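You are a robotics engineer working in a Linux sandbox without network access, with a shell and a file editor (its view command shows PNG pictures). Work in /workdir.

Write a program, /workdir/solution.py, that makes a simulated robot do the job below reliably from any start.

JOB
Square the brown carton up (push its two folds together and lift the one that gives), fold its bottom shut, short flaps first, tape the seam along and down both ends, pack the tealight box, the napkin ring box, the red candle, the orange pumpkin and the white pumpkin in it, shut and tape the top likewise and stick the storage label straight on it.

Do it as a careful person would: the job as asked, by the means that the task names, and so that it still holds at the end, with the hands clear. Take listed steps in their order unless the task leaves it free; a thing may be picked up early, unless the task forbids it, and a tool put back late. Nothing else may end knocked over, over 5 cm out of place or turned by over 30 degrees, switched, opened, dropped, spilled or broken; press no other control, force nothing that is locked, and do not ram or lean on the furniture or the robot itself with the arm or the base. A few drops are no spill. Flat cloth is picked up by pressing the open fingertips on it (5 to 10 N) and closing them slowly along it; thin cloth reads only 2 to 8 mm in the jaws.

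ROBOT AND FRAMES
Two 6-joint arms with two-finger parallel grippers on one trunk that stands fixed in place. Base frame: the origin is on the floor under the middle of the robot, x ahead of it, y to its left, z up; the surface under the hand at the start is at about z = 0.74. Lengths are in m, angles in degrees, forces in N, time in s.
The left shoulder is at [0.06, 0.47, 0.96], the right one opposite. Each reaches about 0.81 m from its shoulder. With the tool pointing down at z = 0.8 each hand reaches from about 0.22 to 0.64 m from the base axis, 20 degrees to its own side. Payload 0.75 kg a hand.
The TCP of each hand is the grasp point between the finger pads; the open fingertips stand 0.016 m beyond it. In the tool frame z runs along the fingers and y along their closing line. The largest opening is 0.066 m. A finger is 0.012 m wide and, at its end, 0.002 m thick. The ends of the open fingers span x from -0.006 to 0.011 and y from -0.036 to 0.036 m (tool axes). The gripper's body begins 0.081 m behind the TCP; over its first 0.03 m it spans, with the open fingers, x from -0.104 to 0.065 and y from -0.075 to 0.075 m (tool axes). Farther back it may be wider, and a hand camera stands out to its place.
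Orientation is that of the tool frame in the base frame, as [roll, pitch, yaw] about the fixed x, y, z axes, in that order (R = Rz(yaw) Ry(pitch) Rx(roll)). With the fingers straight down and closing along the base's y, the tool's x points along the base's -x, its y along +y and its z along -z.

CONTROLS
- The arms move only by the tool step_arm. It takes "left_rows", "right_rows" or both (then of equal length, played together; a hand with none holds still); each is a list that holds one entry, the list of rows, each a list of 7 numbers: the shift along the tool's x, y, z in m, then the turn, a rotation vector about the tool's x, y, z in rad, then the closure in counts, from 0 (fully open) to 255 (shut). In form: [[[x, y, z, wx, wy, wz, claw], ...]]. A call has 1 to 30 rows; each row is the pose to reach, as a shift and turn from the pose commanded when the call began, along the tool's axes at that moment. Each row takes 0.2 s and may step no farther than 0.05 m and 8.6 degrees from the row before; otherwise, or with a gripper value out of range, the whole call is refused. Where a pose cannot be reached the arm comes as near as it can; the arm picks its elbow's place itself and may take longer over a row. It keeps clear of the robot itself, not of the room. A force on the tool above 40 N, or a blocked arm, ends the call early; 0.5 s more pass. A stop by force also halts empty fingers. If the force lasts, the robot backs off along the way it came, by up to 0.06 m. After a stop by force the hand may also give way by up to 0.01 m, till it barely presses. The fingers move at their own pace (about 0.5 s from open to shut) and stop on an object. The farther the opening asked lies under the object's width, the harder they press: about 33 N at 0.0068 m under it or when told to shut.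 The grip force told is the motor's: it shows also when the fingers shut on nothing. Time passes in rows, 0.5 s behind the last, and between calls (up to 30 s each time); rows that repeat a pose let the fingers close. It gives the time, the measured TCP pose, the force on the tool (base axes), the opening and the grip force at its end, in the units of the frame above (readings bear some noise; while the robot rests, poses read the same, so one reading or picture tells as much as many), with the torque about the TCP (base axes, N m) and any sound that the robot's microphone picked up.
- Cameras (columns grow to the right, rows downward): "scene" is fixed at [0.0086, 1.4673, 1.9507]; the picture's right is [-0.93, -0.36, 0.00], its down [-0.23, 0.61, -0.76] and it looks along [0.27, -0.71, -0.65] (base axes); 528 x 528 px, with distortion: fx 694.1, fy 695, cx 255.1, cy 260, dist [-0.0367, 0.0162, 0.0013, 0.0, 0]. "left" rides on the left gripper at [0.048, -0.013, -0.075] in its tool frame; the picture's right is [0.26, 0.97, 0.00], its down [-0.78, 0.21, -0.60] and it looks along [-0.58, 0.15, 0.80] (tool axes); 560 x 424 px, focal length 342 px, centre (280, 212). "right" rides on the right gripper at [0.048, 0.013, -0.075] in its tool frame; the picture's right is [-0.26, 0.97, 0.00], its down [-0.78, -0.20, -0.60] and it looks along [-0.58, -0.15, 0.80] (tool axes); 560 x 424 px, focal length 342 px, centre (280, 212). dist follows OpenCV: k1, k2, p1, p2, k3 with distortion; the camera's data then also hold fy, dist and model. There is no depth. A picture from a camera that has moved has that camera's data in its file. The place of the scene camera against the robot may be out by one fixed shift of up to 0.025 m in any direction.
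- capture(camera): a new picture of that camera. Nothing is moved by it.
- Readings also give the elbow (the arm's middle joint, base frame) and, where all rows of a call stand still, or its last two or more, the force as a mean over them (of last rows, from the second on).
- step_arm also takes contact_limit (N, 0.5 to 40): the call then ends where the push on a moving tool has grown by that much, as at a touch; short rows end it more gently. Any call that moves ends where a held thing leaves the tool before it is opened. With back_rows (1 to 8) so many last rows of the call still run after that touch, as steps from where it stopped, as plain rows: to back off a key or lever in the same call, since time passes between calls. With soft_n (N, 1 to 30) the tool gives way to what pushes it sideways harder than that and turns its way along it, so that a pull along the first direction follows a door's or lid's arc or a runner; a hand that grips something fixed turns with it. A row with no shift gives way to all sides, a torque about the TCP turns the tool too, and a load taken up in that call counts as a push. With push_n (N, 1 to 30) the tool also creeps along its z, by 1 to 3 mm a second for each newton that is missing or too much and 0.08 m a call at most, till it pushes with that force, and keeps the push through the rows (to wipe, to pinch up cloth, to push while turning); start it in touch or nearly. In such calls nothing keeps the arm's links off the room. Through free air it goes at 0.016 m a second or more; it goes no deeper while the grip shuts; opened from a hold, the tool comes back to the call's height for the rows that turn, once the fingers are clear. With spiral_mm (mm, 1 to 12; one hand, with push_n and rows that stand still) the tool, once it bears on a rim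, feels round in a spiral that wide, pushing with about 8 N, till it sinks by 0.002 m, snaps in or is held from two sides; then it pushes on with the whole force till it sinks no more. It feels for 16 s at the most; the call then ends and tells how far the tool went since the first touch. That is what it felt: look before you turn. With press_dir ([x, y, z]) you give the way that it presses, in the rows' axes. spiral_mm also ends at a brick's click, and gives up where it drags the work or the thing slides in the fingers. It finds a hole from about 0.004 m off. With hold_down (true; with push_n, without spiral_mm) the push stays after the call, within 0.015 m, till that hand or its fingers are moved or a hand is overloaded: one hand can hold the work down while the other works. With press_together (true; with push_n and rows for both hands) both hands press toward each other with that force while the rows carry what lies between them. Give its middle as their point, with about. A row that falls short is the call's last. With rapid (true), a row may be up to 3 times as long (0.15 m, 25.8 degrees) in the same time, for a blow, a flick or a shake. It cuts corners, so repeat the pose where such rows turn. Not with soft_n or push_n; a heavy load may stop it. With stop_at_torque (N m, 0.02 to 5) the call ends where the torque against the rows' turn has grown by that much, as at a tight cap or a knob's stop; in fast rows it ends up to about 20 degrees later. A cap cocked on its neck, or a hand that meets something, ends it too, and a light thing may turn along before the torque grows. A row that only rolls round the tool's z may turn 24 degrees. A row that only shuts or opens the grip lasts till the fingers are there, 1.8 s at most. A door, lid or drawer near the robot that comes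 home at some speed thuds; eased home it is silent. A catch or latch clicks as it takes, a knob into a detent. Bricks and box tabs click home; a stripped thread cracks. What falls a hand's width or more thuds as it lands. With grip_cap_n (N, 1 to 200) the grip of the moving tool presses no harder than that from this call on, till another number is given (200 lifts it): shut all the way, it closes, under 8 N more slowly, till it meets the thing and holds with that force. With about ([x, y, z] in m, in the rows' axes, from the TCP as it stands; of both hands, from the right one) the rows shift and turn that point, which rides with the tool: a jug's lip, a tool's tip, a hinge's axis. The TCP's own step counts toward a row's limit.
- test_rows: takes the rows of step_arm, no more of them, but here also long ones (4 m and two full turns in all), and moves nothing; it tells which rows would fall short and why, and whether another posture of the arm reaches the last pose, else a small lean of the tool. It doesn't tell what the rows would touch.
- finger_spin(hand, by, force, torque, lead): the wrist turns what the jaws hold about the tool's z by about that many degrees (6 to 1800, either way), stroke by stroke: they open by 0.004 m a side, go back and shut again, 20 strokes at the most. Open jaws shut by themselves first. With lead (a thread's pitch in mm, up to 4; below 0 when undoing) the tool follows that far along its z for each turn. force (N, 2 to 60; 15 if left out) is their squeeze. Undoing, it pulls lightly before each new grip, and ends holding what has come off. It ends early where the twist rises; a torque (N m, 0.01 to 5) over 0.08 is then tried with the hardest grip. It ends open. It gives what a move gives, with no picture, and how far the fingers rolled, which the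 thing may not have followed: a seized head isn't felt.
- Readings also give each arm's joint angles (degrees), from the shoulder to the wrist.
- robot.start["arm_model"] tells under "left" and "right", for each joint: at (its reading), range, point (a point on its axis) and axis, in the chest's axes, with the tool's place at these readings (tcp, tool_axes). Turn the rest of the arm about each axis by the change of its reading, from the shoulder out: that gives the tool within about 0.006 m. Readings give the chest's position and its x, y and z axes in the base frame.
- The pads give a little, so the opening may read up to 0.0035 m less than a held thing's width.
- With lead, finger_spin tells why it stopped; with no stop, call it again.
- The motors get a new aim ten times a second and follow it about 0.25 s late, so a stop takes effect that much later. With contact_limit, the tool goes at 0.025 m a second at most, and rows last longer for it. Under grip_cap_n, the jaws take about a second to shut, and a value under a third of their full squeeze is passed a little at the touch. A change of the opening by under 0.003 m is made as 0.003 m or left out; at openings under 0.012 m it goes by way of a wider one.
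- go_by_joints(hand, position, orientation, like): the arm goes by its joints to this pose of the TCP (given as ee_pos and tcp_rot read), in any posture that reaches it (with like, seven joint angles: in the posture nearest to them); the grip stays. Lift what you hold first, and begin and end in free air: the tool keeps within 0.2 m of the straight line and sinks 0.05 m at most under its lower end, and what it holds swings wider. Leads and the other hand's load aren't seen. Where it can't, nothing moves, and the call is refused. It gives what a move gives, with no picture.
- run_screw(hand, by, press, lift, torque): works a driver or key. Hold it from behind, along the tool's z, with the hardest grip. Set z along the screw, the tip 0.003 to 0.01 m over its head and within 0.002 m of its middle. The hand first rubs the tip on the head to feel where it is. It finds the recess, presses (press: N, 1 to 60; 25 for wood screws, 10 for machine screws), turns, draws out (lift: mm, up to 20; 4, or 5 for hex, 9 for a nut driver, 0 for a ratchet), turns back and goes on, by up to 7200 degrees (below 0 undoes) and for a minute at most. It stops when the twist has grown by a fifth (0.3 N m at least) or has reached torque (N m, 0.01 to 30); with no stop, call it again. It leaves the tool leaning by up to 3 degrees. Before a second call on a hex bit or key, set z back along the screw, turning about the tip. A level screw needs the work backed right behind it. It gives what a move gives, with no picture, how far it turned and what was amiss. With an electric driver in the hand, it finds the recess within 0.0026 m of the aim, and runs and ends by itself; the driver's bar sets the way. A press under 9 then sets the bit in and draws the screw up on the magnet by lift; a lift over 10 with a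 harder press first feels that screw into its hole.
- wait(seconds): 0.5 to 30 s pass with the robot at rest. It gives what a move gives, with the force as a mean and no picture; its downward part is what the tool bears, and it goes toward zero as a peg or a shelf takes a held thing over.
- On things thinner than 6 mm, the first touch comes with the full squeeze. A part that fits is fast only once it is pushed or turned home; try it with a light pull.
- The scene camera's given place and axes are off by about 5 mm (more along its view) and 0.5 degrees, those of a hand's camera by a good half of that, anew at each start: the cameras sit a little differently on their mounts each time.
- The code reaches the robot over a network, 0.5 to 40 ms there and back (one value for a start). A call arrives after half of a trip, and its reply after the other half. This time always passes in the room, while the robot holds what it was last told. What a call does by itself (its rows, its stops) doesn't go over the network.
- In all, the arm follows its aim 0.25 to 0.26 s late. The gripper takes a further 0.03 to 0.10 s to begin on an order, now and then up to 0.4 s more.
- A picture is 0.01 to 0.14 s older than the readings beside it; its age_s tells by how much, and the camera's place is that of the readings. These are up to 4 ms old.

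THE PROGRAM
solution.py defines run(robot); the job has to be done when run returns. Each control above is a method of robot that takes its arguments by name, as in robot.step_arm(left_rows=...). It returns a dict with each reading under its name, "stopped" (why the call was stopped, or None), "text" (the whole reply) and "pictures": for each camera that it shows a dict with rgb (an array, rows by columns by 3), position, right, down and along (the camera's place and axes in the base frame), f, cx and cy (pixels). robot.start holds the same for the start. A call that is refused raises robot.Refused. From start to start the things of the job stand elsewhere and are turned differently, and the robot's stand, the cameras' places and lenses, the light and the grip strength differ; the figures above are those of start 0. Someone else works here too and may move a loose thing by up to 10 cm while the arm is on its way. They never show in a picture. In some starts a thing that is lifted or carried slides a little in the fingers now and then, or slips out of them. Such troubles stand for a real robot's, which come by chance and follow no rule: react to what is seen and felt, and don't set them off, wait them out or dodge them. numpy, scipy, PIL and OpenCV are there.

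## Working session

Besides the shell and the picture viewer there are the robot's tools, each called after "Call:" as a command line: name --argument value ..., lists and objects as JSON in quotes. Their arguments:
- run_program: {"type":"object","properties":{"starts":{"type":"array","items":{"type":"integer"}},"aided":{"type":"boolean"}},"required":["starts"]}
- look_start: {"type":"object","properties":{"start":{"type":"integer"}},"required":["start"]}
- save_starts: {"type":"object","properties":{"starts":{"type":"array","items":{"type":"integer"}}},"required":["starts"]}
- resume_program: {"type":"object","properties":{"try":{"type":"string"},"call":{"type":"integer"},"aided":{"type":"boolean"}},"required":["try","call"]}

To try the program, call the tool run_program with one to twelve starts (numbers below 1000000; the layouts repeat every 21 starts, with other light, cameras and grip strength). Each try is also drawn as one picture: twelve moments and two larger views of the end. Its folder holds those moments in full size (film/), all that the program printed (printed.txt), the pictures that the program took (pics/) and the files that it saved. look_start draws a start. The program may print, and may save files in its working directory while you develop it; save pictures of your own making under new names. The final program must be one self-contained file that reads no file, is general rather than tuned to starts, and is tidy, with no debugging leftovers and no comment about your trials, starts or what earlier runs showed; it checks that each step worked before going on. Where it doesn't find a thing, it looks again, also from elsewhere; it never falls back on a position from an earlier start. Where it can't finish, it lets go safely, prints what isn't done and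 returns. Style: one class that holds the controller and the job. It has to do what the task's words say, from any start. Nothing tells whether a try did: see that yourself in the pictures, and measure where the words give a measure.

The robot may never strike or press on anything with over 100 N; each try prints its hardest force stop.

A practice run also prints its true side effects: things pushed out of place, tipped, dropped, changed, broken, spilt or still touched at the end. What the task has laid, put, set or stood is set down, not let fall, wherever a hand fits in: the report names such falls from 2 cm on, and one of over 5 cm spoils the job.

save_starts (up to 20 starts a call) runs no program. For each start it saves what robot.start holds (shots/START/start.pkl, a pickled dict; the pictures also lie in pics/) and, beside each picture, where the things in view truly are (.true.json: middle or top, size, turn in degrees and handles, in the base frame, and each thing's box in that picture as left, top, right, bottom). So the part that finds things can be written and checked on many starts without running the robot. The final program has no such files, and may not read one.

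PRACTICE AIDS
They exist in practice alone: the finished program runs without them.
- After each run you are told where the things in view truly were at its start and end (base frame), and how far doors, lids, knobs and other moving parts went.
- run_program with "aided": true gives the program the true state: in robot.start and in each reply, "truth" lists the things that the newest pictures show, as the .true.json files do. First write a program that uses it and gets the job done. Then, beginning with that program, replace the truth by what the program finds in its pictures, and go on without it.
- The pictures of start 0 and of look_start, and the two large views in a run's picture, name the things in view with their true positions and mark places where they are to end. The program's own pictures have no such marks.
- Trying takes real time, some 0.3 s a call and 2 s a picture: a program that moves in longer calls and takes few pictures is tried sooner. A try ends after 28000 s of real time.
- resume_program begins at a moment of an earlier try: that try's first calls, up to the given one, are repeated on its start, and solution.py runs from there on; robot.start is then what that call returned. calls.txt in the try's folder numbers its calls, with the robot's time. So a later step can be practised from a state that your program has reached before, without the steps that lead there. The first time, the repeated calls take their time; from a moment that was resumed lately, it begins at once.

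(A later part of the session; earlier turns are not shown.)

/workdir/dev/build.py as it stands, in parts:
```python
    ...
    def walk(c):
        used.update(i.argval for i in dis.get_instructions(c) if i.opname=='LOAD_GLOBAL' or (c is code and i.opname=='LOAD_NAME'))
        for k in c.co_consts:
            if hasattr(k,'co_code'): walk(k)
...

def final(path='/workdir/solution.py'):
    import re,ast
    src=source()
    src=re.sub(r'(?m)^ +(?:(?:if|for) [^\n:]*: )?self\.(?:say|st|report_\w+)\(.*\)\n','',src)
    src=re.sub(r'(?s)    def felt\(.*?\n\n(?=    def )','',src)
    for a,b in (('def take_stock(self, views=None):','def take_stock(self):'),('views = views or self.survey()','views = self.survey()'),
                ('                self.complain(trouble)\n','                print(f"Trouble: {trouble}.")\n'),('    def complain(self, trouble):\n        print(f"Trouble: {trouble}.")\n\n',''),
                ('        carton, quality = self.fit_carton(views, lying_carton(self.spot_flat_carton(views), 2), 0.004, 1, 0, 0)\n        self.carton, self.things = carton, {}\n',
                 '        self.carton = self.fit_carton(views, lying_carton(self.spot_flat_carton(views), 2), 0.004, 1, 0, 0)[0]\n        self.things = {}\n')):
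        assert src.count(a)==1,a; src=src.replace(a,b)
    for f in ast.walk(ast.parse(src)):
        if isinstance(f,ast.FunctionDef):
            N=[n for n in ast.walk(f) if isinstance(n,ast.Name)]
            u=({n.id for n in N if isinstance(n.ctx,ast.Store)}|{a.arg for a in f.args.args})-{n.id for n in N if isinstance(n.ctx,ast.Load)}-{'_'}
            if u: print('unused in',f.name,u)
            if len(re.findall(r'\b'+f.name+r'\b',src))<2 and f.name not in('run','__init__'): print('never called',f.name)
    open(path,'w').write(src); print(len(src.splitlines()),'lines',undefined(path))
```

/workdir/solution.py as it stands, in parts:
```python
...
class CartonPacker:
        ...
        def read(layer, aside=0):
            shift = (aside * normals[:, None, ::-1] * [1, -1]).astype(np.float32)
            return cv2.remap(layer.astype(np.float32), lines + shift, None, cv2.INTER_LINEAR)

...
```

View /tmp/v129a.jpg

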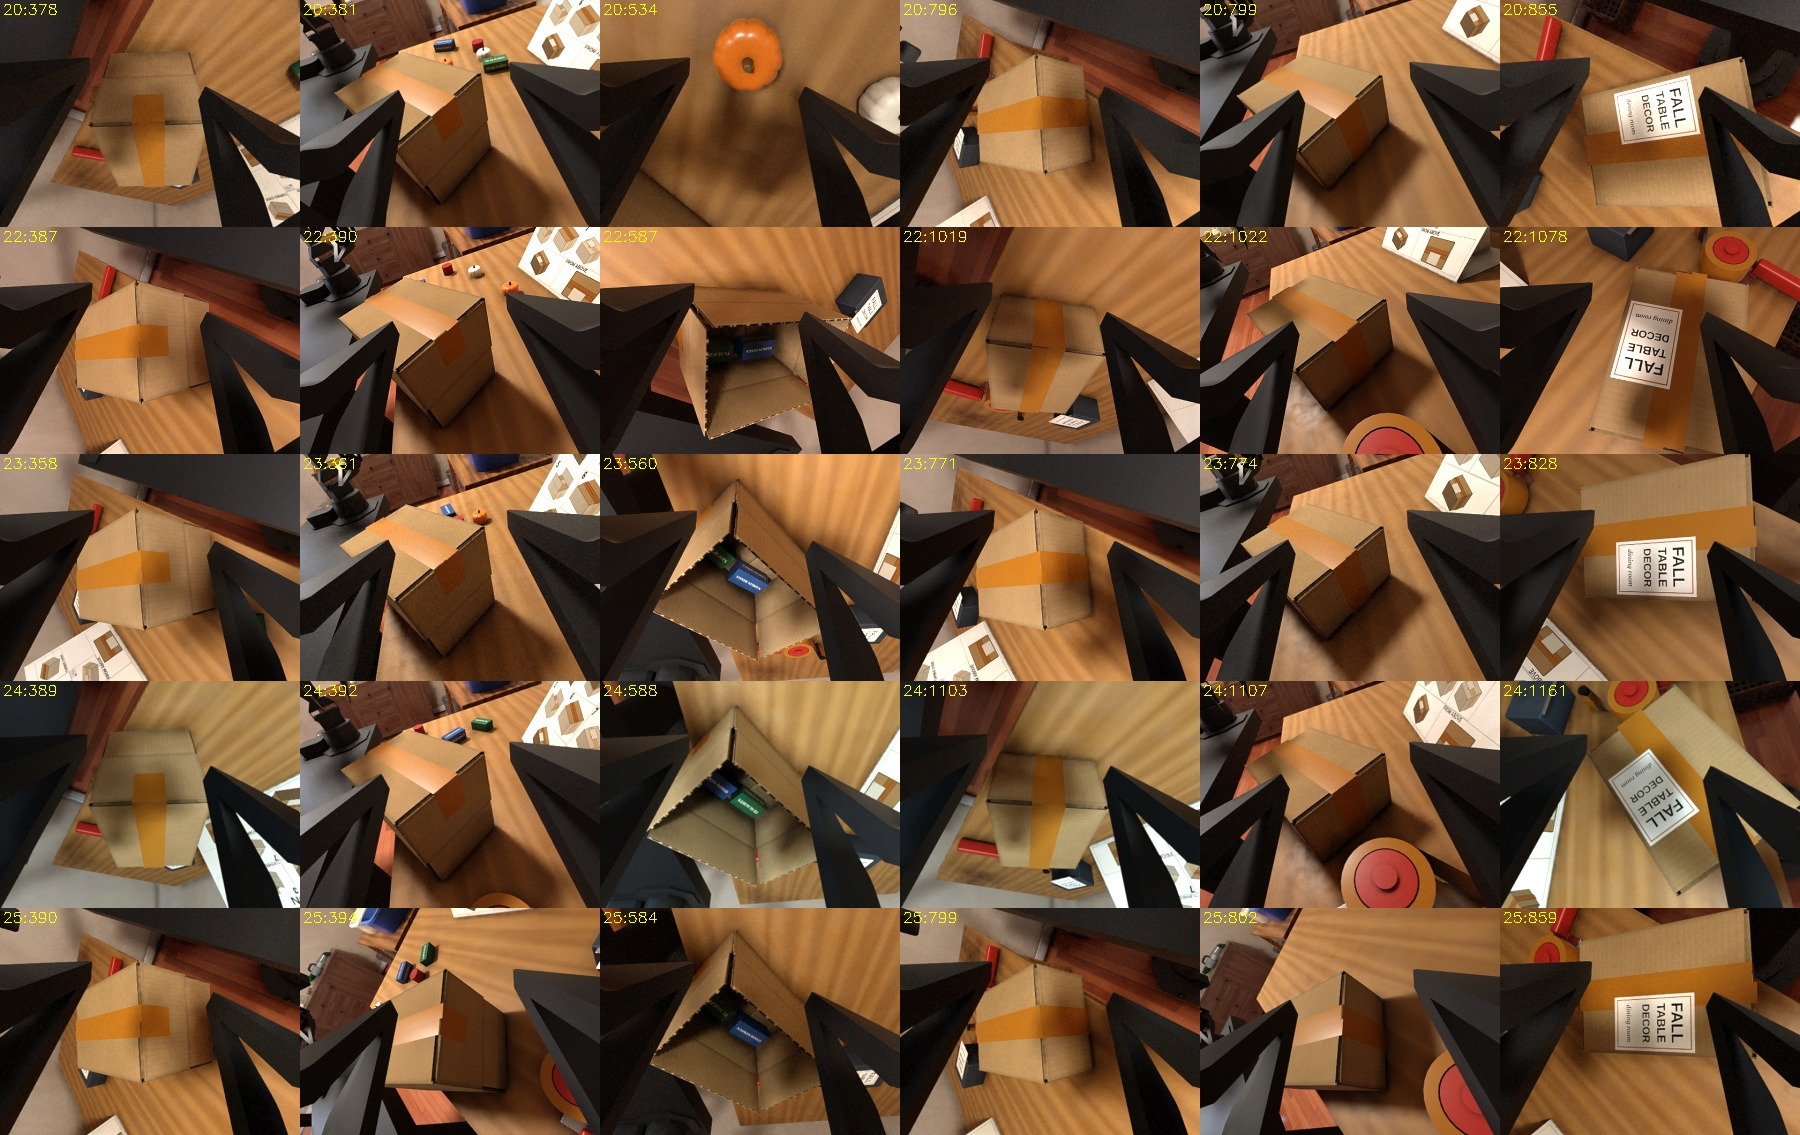

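View /tmp/v129b.jpg

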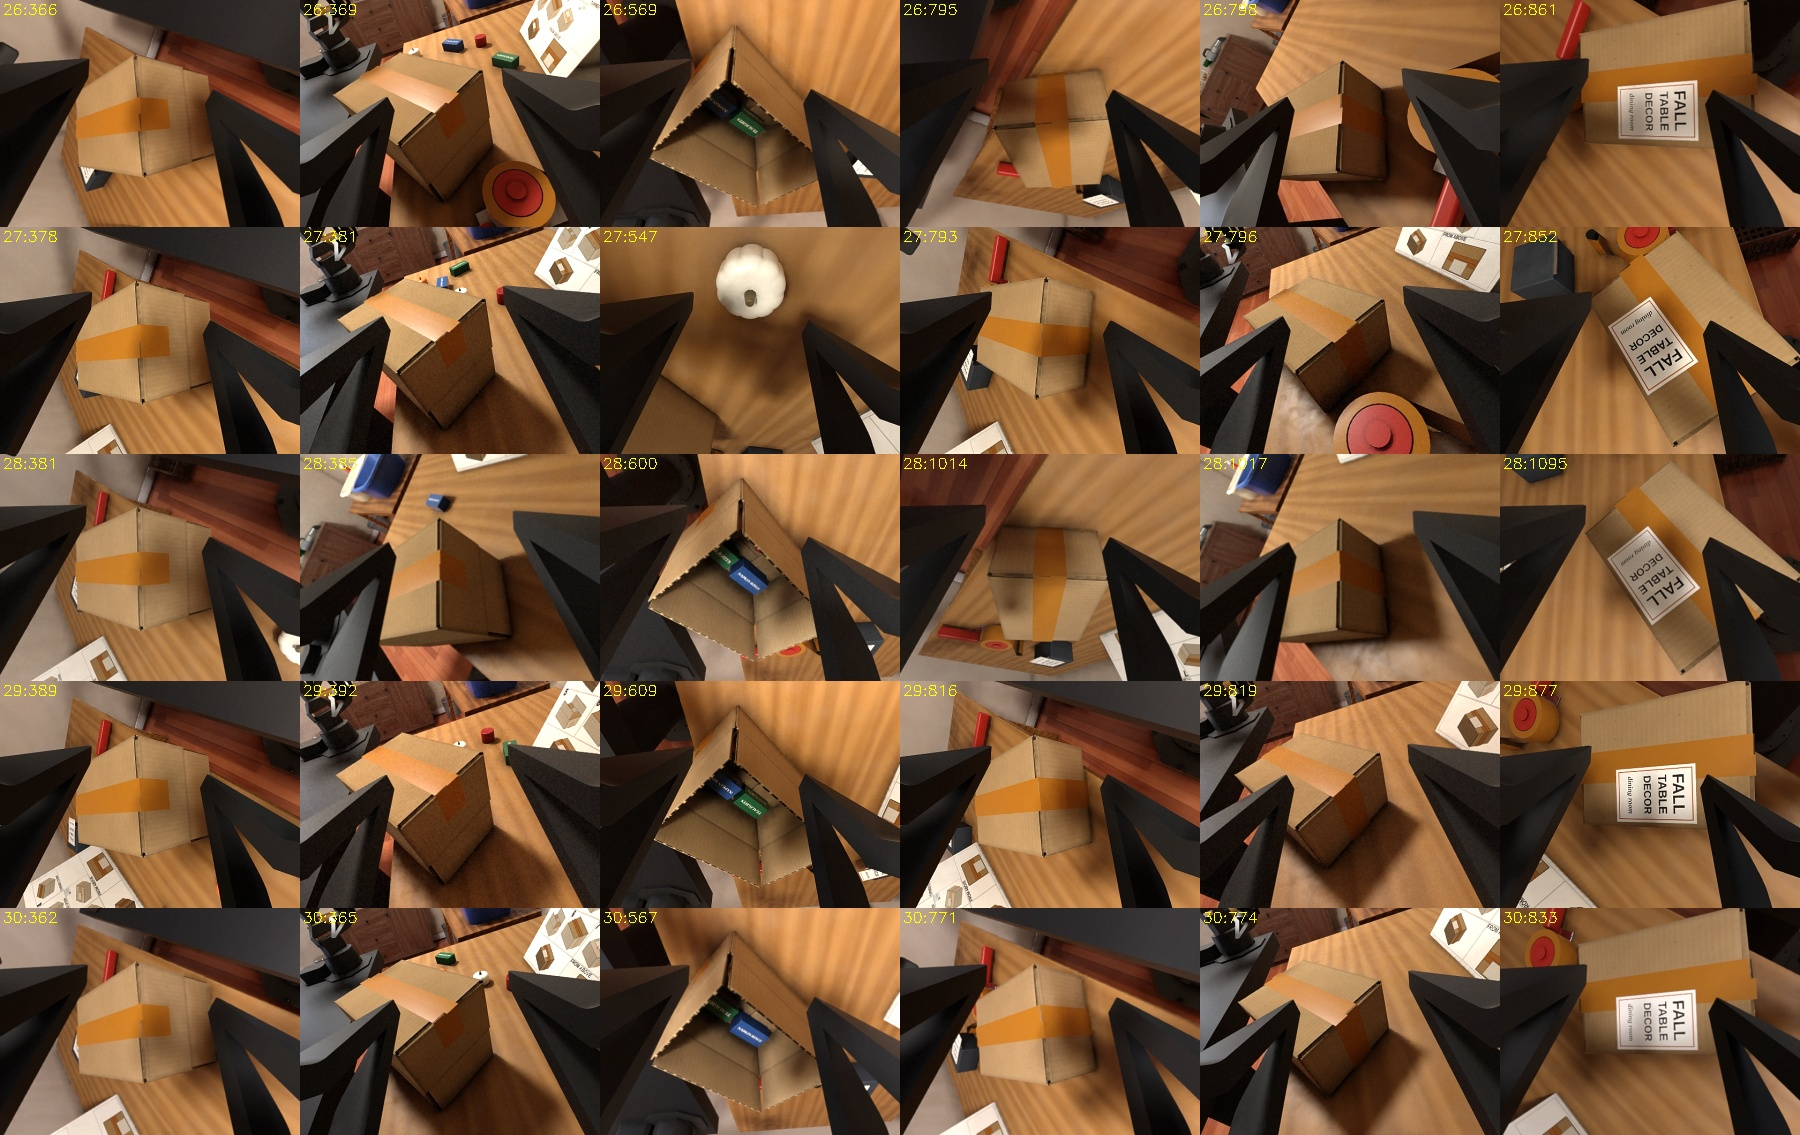

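View /tmp/v129c.jpg

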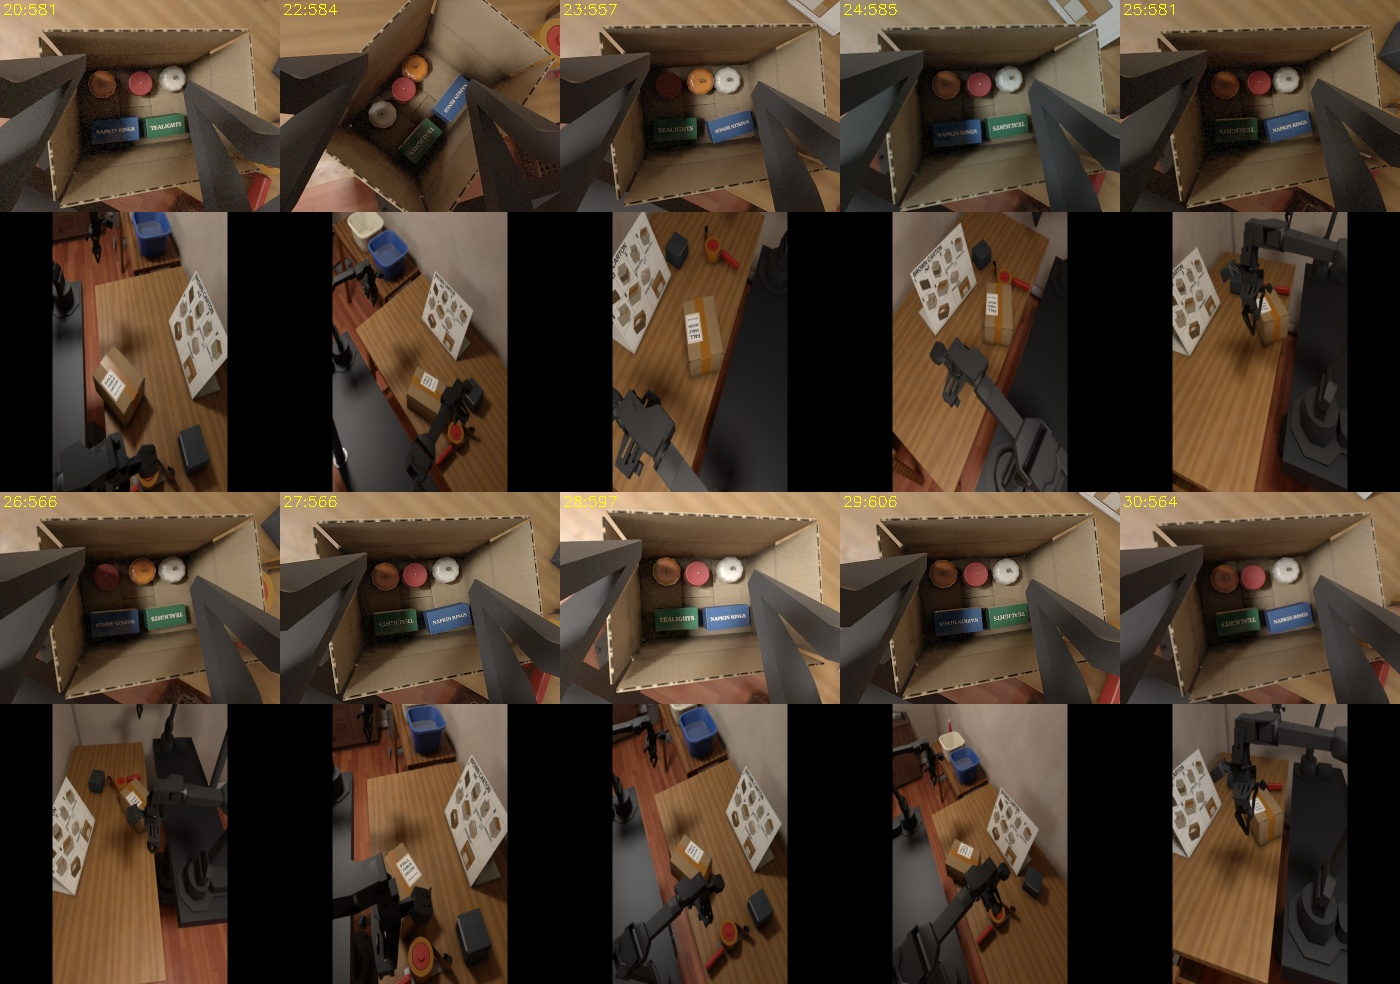

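```bash
cd /workdir; grep -n "def check_tape" -A62 src/50_tape.py
```

```text
354:    def check_tape(self):
355-        """See that the flaps stay shut and that the tape runs along the seam and down both ends.
356-
357-        The gun presses best on the first end, so if only the packed carton's last end is bare, its ends are to change places.
358-        """
359-        self.bare, self.taped, self.passes = self.bare_spots(), False, self.passes + 1
360-        self.weak_grip |= self.bare[-1]
361-        if self.carton.upper.min() < FLAP_SHUT or self.bare[1:-1].any() or (self.bare.any() and self.passes < 3):
362-            if self.packed and self.bare.any() and not self.bare[:-4].any():
363-                self.carton.frame, self.bare = self.carton.frame @ pose(rotation=turn(Z, 180)), self.bare[::-1]
364-            raise Unfinished("the tape does not cover the seam and both ends")
365-        self.bare[:], self.passes = True, 0
366-
367-    def draw_in_gun(self):
368-        """Tuck the gun in with wrist and elbow, where there is room for that, so that the sagging shoulder can raise it."""
369-        arm = self.arms["right"]
370-        if not self.stalls("right", arm.goal):
371-            return
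372-        self.rest("left")
373-        bearing, reach, _, roll, *wrist = np.degrees(arm.goal)
374-
375-        def tucked(bearing, reach, bend, roll=85):
376-            return np.radians([bearing, reach, bend, roll, -102, np.clip(reach + bend - 258, -168, -120)])
377-
378-        def over_carton(bend, most_roll, free=0, sag=0):
379-            return [np.radians([bearing + 2 * (most_roll < 85), reach + sag, bend, min(roll, most_roll), *wrist]),
380-                    tucked(bearing - 30, reach + sag, bend, min(85, most_roll)), tucked(free, reach + sag, bend)]
381-
382-        def headroom(choice):
383-            way = over_carton(*choice, sag=2)
384-            return min(0.04, *[self.margin("right", q, self.room(), arm.width) for q in (way[0], *stages(way, 1))])
385-
386-        def easiest(free, reach):
387-            choices = []
388-            for bend in range(least, 90, 3):
389-                q = tucked(free, reach, bend)
390-                if choices and self.margin("right", q, self.room(), arm.width) < 0.022:
391-                    break
392-                strain = max(weight_torques("right", q, arm.load)[1], MOST_LIFT - 0.3 + 0.1 * (bend == least))
393-                choices.append((strain + (abs(free - bearing) + 3 * bend) / 1000, free, bend))
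394-            return min(choices)
395-
396-        least, most_roll = max([(30, 180), (25, 180), (20, 180), (20, 68)], key=headroom)
397-        free = min(easiest(free, reach + 2) for free in np.linspace(bearing - 30, -10, 9))[1]
398-        self.swing(right=over_carton(least, most_roll, free))
399-        reach = np.degrees(arm.read[1])
400-        bend = easiest(free, reach)[2]
401-        self.say("tuck", least, most_roll, bearing, reach, free, bend, easiest(free, reach)[0])
402-        self.swing(right=[*[tucked(free, reach - rise, bend + rise) for rise in range(8)], tucked(free, 15, bend + 45)])
403-
404-    def stamp(self, tool, inward, hardest):
405-        """Press the tape onto a spot of an end wall, harder and harder till the jaws give or it is heard to take; tell whether it is."""
406-        arm = self.arms["right"]
407-        self.heard, width = "", arm.width
408-        self.move(0.04, 30, right=pose(-self.roller_miss(0.03)[2] * Z) @ tool)
409-        for force in np.arange(2.0, hardest + 0.1, 0.5):
410-            if "rip" in self.heard or arm.width > width + 0.001:
411-                break
412-            self.press(right=force * inward)
413-            self.report_gun(tag=force)
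414-        self.press(right=0 * inward)
415-        return "rip" in self.heard
416-
```

```bash
cd /workdir; for r in 122 124 128; do echo $r; ls runs/129_start$r/pics | grep png | tr '\n' ' ' | sed 's/.png//g' | tail -c 1500; echo; done; sed -n 775,812p runs/129_start122/calls.txt | cut -c1-100
```

```text
122
000_left 000_right 000_scene 005_left 006_right 010_left 011_right 014_left 015_right 019_left 020_right 024_left 025_right 028_left 029_right 033_left 034_right 037_left 038_right 042_left 043_right 047_left 050_right 056_left 057_right 071_left 075_right 080_left 081_right 1010_right 1013_left 1016_right 1019_left 1022_right 1025_left 1028_left 1031_right 1033_right 1048_left 1050_left 1063_left 1078_left 128_left 131_right 134_left 138_right 143_left 144_right 158_left 162_right 165_left 166_right 184_left 187_right 191_right 230_left 233_right 236_right 239_right 250_left 253_left 256_left 260_left 264_left 377_right 380_left 384_right 387_left 390_right 393_left 396_right 402_left 403_right 415_left 418_right 425_left 440_left 443_right 447_left 450_left 455_right 464_left 468_left 471_left 477_right 491_left 496_left 498_left 504_right 521_left 525_left 530_left 536_right 553_left 557_left 559_left 567_right 584_left 587_left 590_right 593_left 594_right 617_left 620_right 624_left 625_right 639_left 642_right 645_right 685_left 688_right 692_left 693_right 702_left 705_right 708_right 711_right 722_left 725_left 728_left 731_left 738_left 838_right 842_left 845_right 848_left 851_right 854_left 857_right 865_left 868_left 874_left 875_right 888_left 891_right 897_left 898_right 912_left 915_right 918_right 922_right 935_left 938_left 941_left 944_left 951_left 
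124
011_right 014_left 015_right 019_left 020_right 024_left 025_right 028_left 029_right 033_left 034_right 037_left 038_right 042_left 043_right 047_left 050_right 057_left 058_right 072_left 076_right 080_left 081_right 1006_left 1009_left 1012_right 1017_right 1029_left 1032_left 1035_left 1038_left 1043_left 1094_right 1097_left 1100_right 1103_left 1107_right 1110_left 1113_left 1116_right 1119_right 1130_left 1135_left 1146_left 1161_left 128_left 131_right 135_left 138_right 145_left 146_right 160_left 164_right 168_left 169_right 186_left 189_right 191_right 234_left 237_right 240_right 246_right 259_left 262_left 265_left 269_left 273_left 373_right 376_left 379_right 382_left 386_right 389_left 392_right 395_left 398_right 407_left 408_right 420_left 423_right 428_left 442_left 445_right 449_left 453_left 456_left 459_left 462_left 468_right 480_left 484_left 486_left 491_right 503_left 507_left 509_left 516_right 531_left 535_left 539_left 546_right 559_left 563_left 565_left 573_right 585_left 588_left 591_right 597_left 598_right 613_left 616_right 619_right 662_left 665_right 672_left 673_right 682_left 685_right 688_right 691_right 702_left 705_left 708_left 711_left 717_left 814_right 817_left 820_right 823_left 826_right 829_left 832_right 840_left 843_left 849_left 850_right 866_left 869_right 875_left 876_right 887_left 890_right 893_right 896_right 909_left 912_left 915_left 918_left 925_left 979_right 982_left 985_right 988_left 991_right 994_left 997_right 
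128
000_left 000_right 000_scene 005_left 006_right 010_left 011_right 014_left 016_right 019_left 020_right 024_left 025_right 028_left 029_right 033_left 034_right 037_left 038_right 042_left 043_right 047_left 050_right 055_left 056_right 070_left 074_right 078_left 079_right 1005_right 1008_left 1011_right 1014_left 1017_right 1020_left 1023_left 1029_left 1030_right 1039_left 1042_right 1045_right 1047_right 1063_left 1069_left 1080_left 1095_left 124_left 127_right 130_left 134_right 144_left 145_right 158_left 162_right 166_left 167_right 183_left 186_right 192_right 229_left 232_right 235_right 238_right 251_left 254_left 257_left 261_left 266_left 372_right 375_left 378_right 381_left 385_right 388_left 391_right 397_left 398_right 411_left 414_right 419_left 436_left 439_right 443_left 445_left 455_right 471_left 476_left 478_left 490_left 494_left 500_right 514_left 518_left 521_left 530_right 543_left 547_left 549_left 555_right 571_left 575_left 577_left 584_right 597_left 600_left 603_right 608_left 609_right 624_left 627_right 629_right 663_left 667_right 673_left 674_right 683_left 686_right 689_right 691_right 703_left 706_left 709_left 712_left 718_left 815_right 818_left 821_right 824_left 827_right 830_left 833_right 841_left 844_left 848_left 849_right 861_left 864_right 867_left 870_right 876_left 877_right 891_left 894_right 897_left 900_right 906_left 907_right 916_left 919_right 922_right 924_right 935_left 938_left 942_left 945_left 949_left 
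775 1302.6 s step_arm
776 1304.9 s step_arm
777 1308.2 s step_arm
778 1309.3 s step_arm
779 1310.0 s step_arm
780 1311.2 s step_arm
781 1315.6 s step_arm
782 1316.6 s wait
783 1316.6 s capture
784 1321.7 s step_arm
785 1322.7 s wait
786 1322.7 s capture
787 1325.8 s step_arm
788 1326.8 s wait
789 1326.8 s capture
790 1330.5 s step_arm
791 1331.5 s wait
792 1331.5 s capture
793 1333.8 s step_arm
794 1334.8 s wait
795 1334.8 s capture
796 1337.3 s step_arm
797 1338.4 s wait
798 1338.4 s capture
799 1340.2 s step_arm
800 1341.2 s wait
801 1341.2 s capture
802 1342.1 s go_by_joints
803 1342.8 s go_by_joints
804 1346.3 s wait
805 1349.7 s step_arm
806 1355.9 s step_arm
807 1359.8 s step_arm
808 1360.8 s wait
809 1360.8 s capture
810 1363.2 s step_arm
811 1364.2 s wait
812 1364.2 s capture
```

```bash
cd /workdir; cmp solution.py dev/final_129.py && echo same; cat > /tmp/m1.py <<'E'
import cv2,numpy as np
rows=[('122',['848_left','851_right','857_right','1019_left','1022_right']),
      ('124',['823_left','826_right','832_right','988_left','991_right']),
      ('124',['994_left','997_right','1100_right','1103_left','1107_right']),
      ('128',['824_left','827_right','833_right','1014_left','1017_right'])]
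out=[]
for r,ps in rows:
    ims=[]
    for p in ps:
        im=cv2.imread(f'/workdir/runs/129_start{r}/pics/{p}.png')[60:400,100:440]
        im=np.clip(im*(125/max(50,im[...,2].mean())),0,255).astype(np.uint8).copy()
        cv2.putText(im,f'{r}:{p}',(2,14),0,.5,(0,255,255),1); ims.append(im)
    out.append(np.hstack(ims))
cv2.imwrite('/tmp/v129d.jpg',np.vstack(out),[1,92])
E
python3 /tmp/m1.py
```

```text
same
```

View /tmp/v129d.jpg

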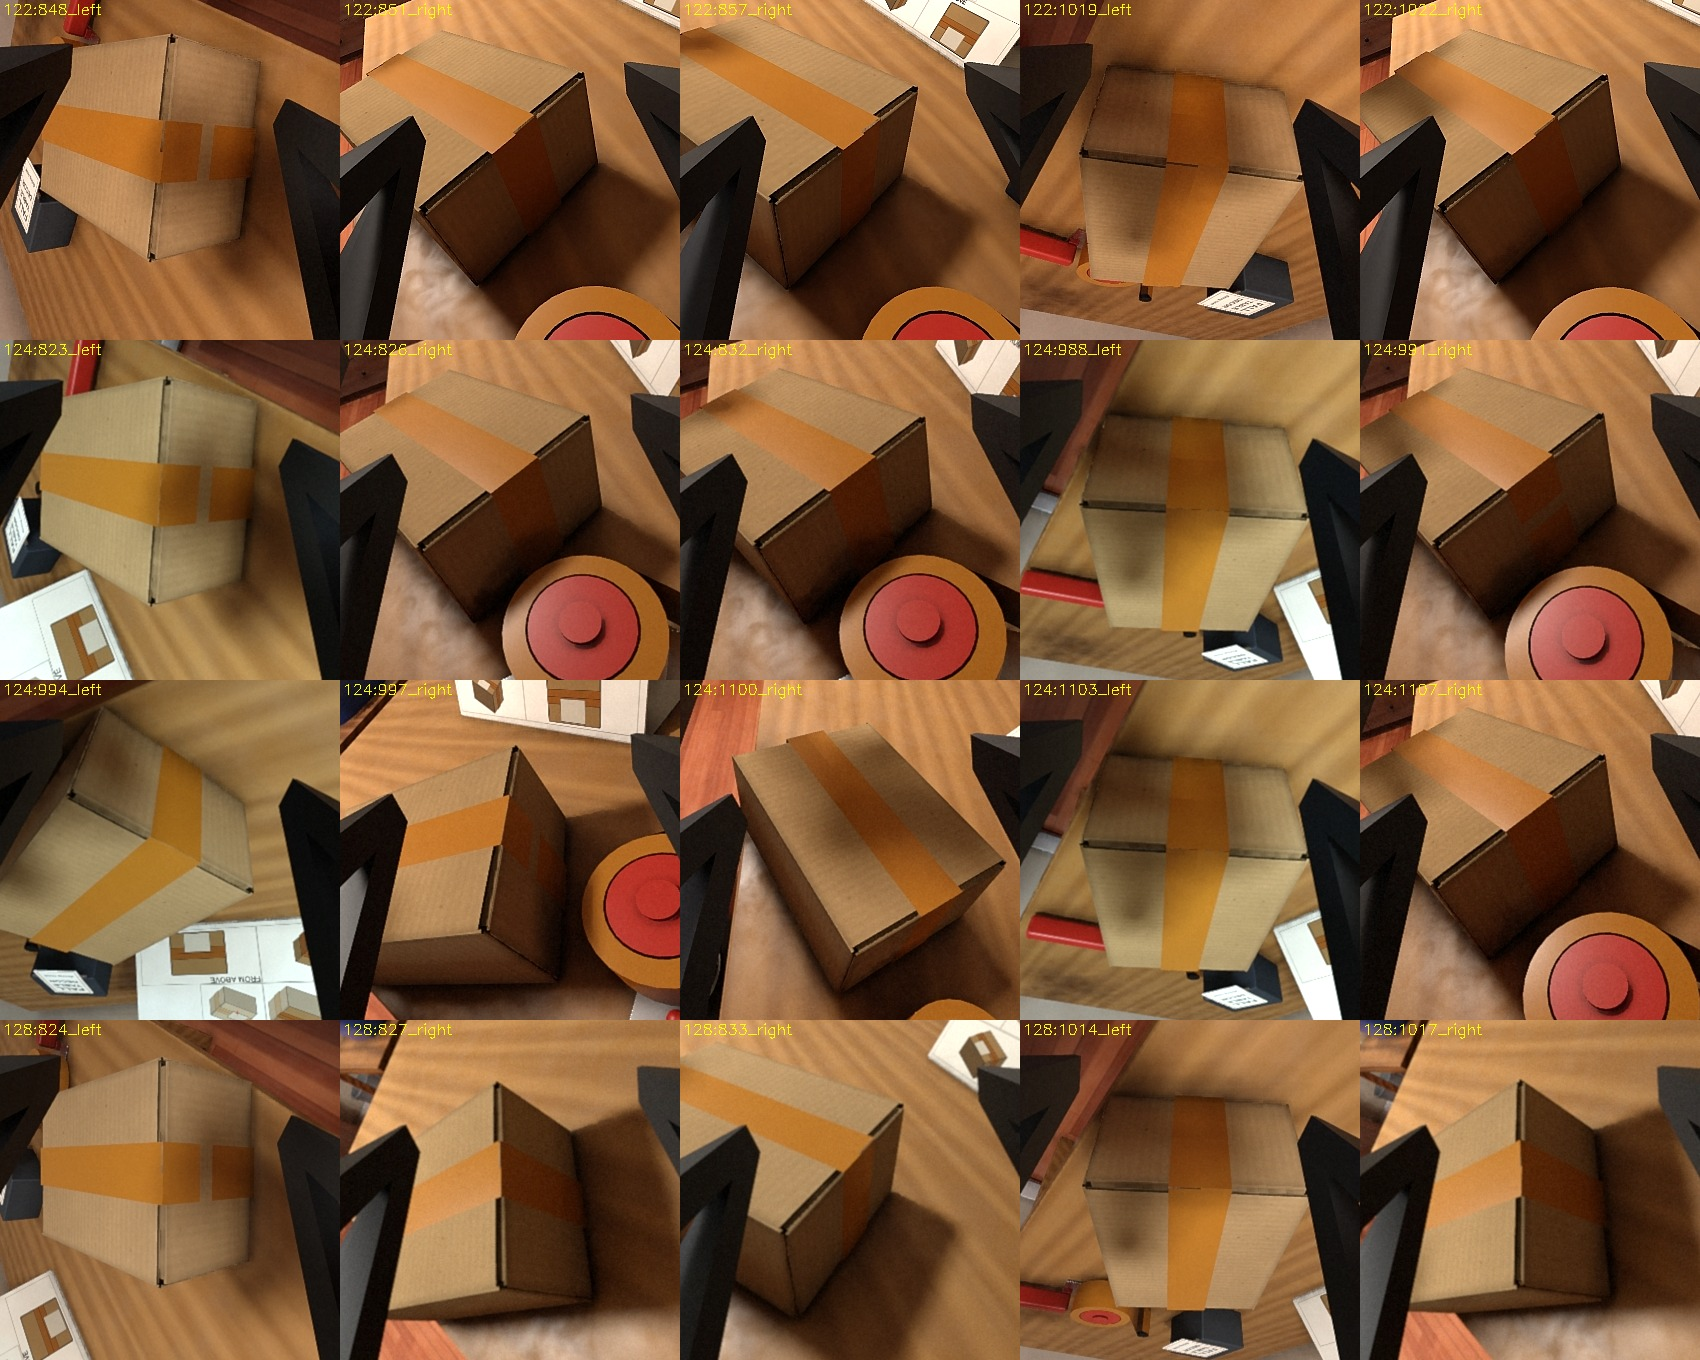

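```bash
cd /workdir
python3 - <<'E'
import ast,re
s=open('/workdir/solution.py').read(); t=ast.parse(s)
print('classes',[n.name for n in t.body if isinstance(n,ast.ClassDef)])
print('imports',[ast.unparse(n) for n in ast.walk(t) if isinstance(n,(ast.Import,ast.ImportFrom))])
for i,l in enumerate(s.splitlines(),1):
    if re.search(r'truth|aided|\bopen\(|imread|imwrite|pickle|np\.load|np\.save|TODO|debug|\btrial|start \d|run \d|print\(|sleep',l): print(i,l.strip()[:150])
defs=[n.name for n in ast.walk(t) if isinstance(n,ast.FunctionDef)]
print('unused',[d for d in set(defs) if len(re.findall(r'\b'+d+r'\b',s))<2])
consts=[x.id for n in t.body if isinstance(n,ast.Assign) for tg in n.targets for x in ast.walk(tg) if isinstance(x,ast.Name)]
print('unused consts',[c for c in consts if len(re.findall(r'\b'+c+r'\b',s))<2])
import cv2,numpy as np
ims=[]
for p in ['584_left','590_right','593_left','594_right','617_left','620_right']:
    im=cv2.resize(cv2.imread(f'/workdir/runs/129_start122/pics/{p}.png'),(420,318)); im=np.clip(im*(115/max(50,im[...,2].mean())),0,255).astype(np.uint8)
    cv2.putText(im,p,(2,14),0,.5,(0,255,255),1); ims.append(im)
cv2.imwrite('/tmp/v129e.jpg',np.vstack([np.hstack(ims[:3]),np.hstack(ims[3:])]))
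E
sed -n 1,14p solution.py; cat runs/129_start1*/printed.txt | sort | uniq -c
```

```text
classes ['Unfinished', 'CartonPacker']
imports ['import itertools', 'import re', 'from types import SimpleNamespace', 'import cv2', 'import numpy as np', 'from scipy import ndimage', 'from scipy.spatial.transform import Rotation']
1140 trials = self.dice.multivariate_normal(mean, scatter, 700)
1141 at = np.clip(np.round(trials @ slopes.T).astype(int) + SEARCH, 0, 2 * SEARCH)
1142 best = np.argsort(((x + trials) ** 2).sum(1) * 0.002 - nearby[rows, at].mean(1))[:30]
1143 mean, scatter = trials[best].mean(0), 1.3 * np.cov(trials[best].T) + 0.05 * scatter
2594 print(f"Trouble: {trouble}.")
2621 print(f"Not done: {'; '.join(undone)}." if undone else "The carton is packed, taped and labelled.")
unused ['__init__']
unused consts []
"""Erect, tape, pack, close and label a carton with two arms."""
import itertools
import re
from types import SimpleNamespace

import cv2
import numpy as np
from scipy import ndimage
from scipy.spatial.transform import Rotation

HANDS = ("left", "right")
SIDE = {"left": -1.0, "right": 1.0}
OTHER = {"left": "right", "right": "left"}
TABLE = 0.74
     10 The carton is packed, taped and labelled.
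      1 Trouble: a move fell short: out of reach.
      4 Trouble: the tape does not cover the seam and both ends.
```

View /tmp/v129e.jpg

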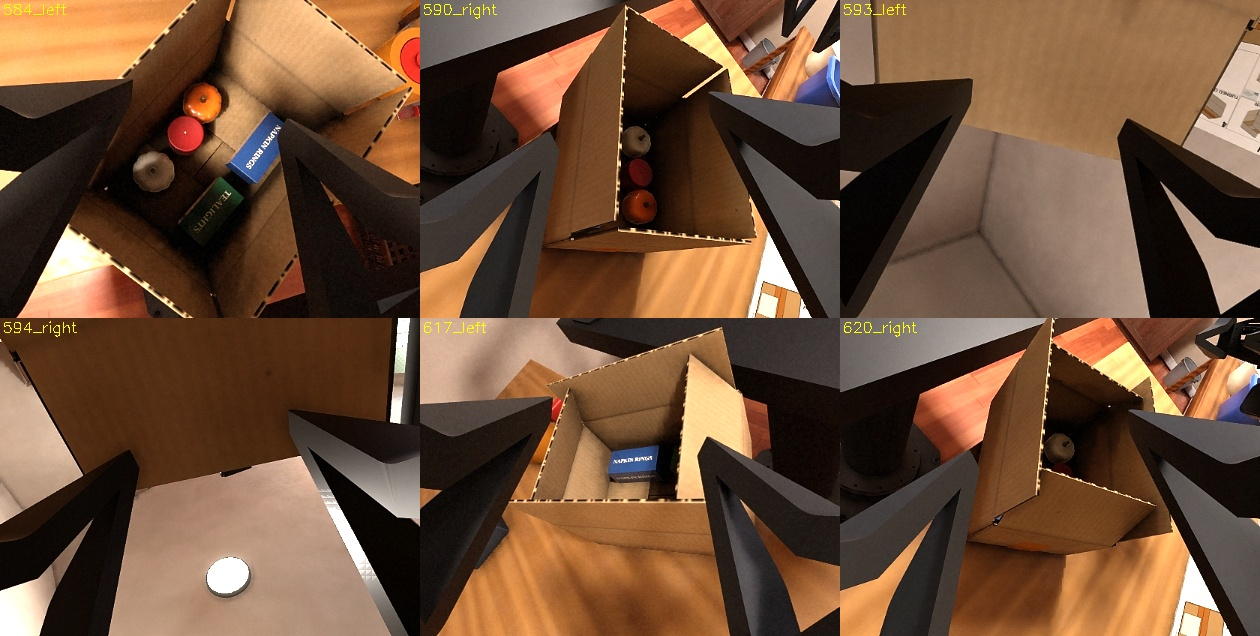

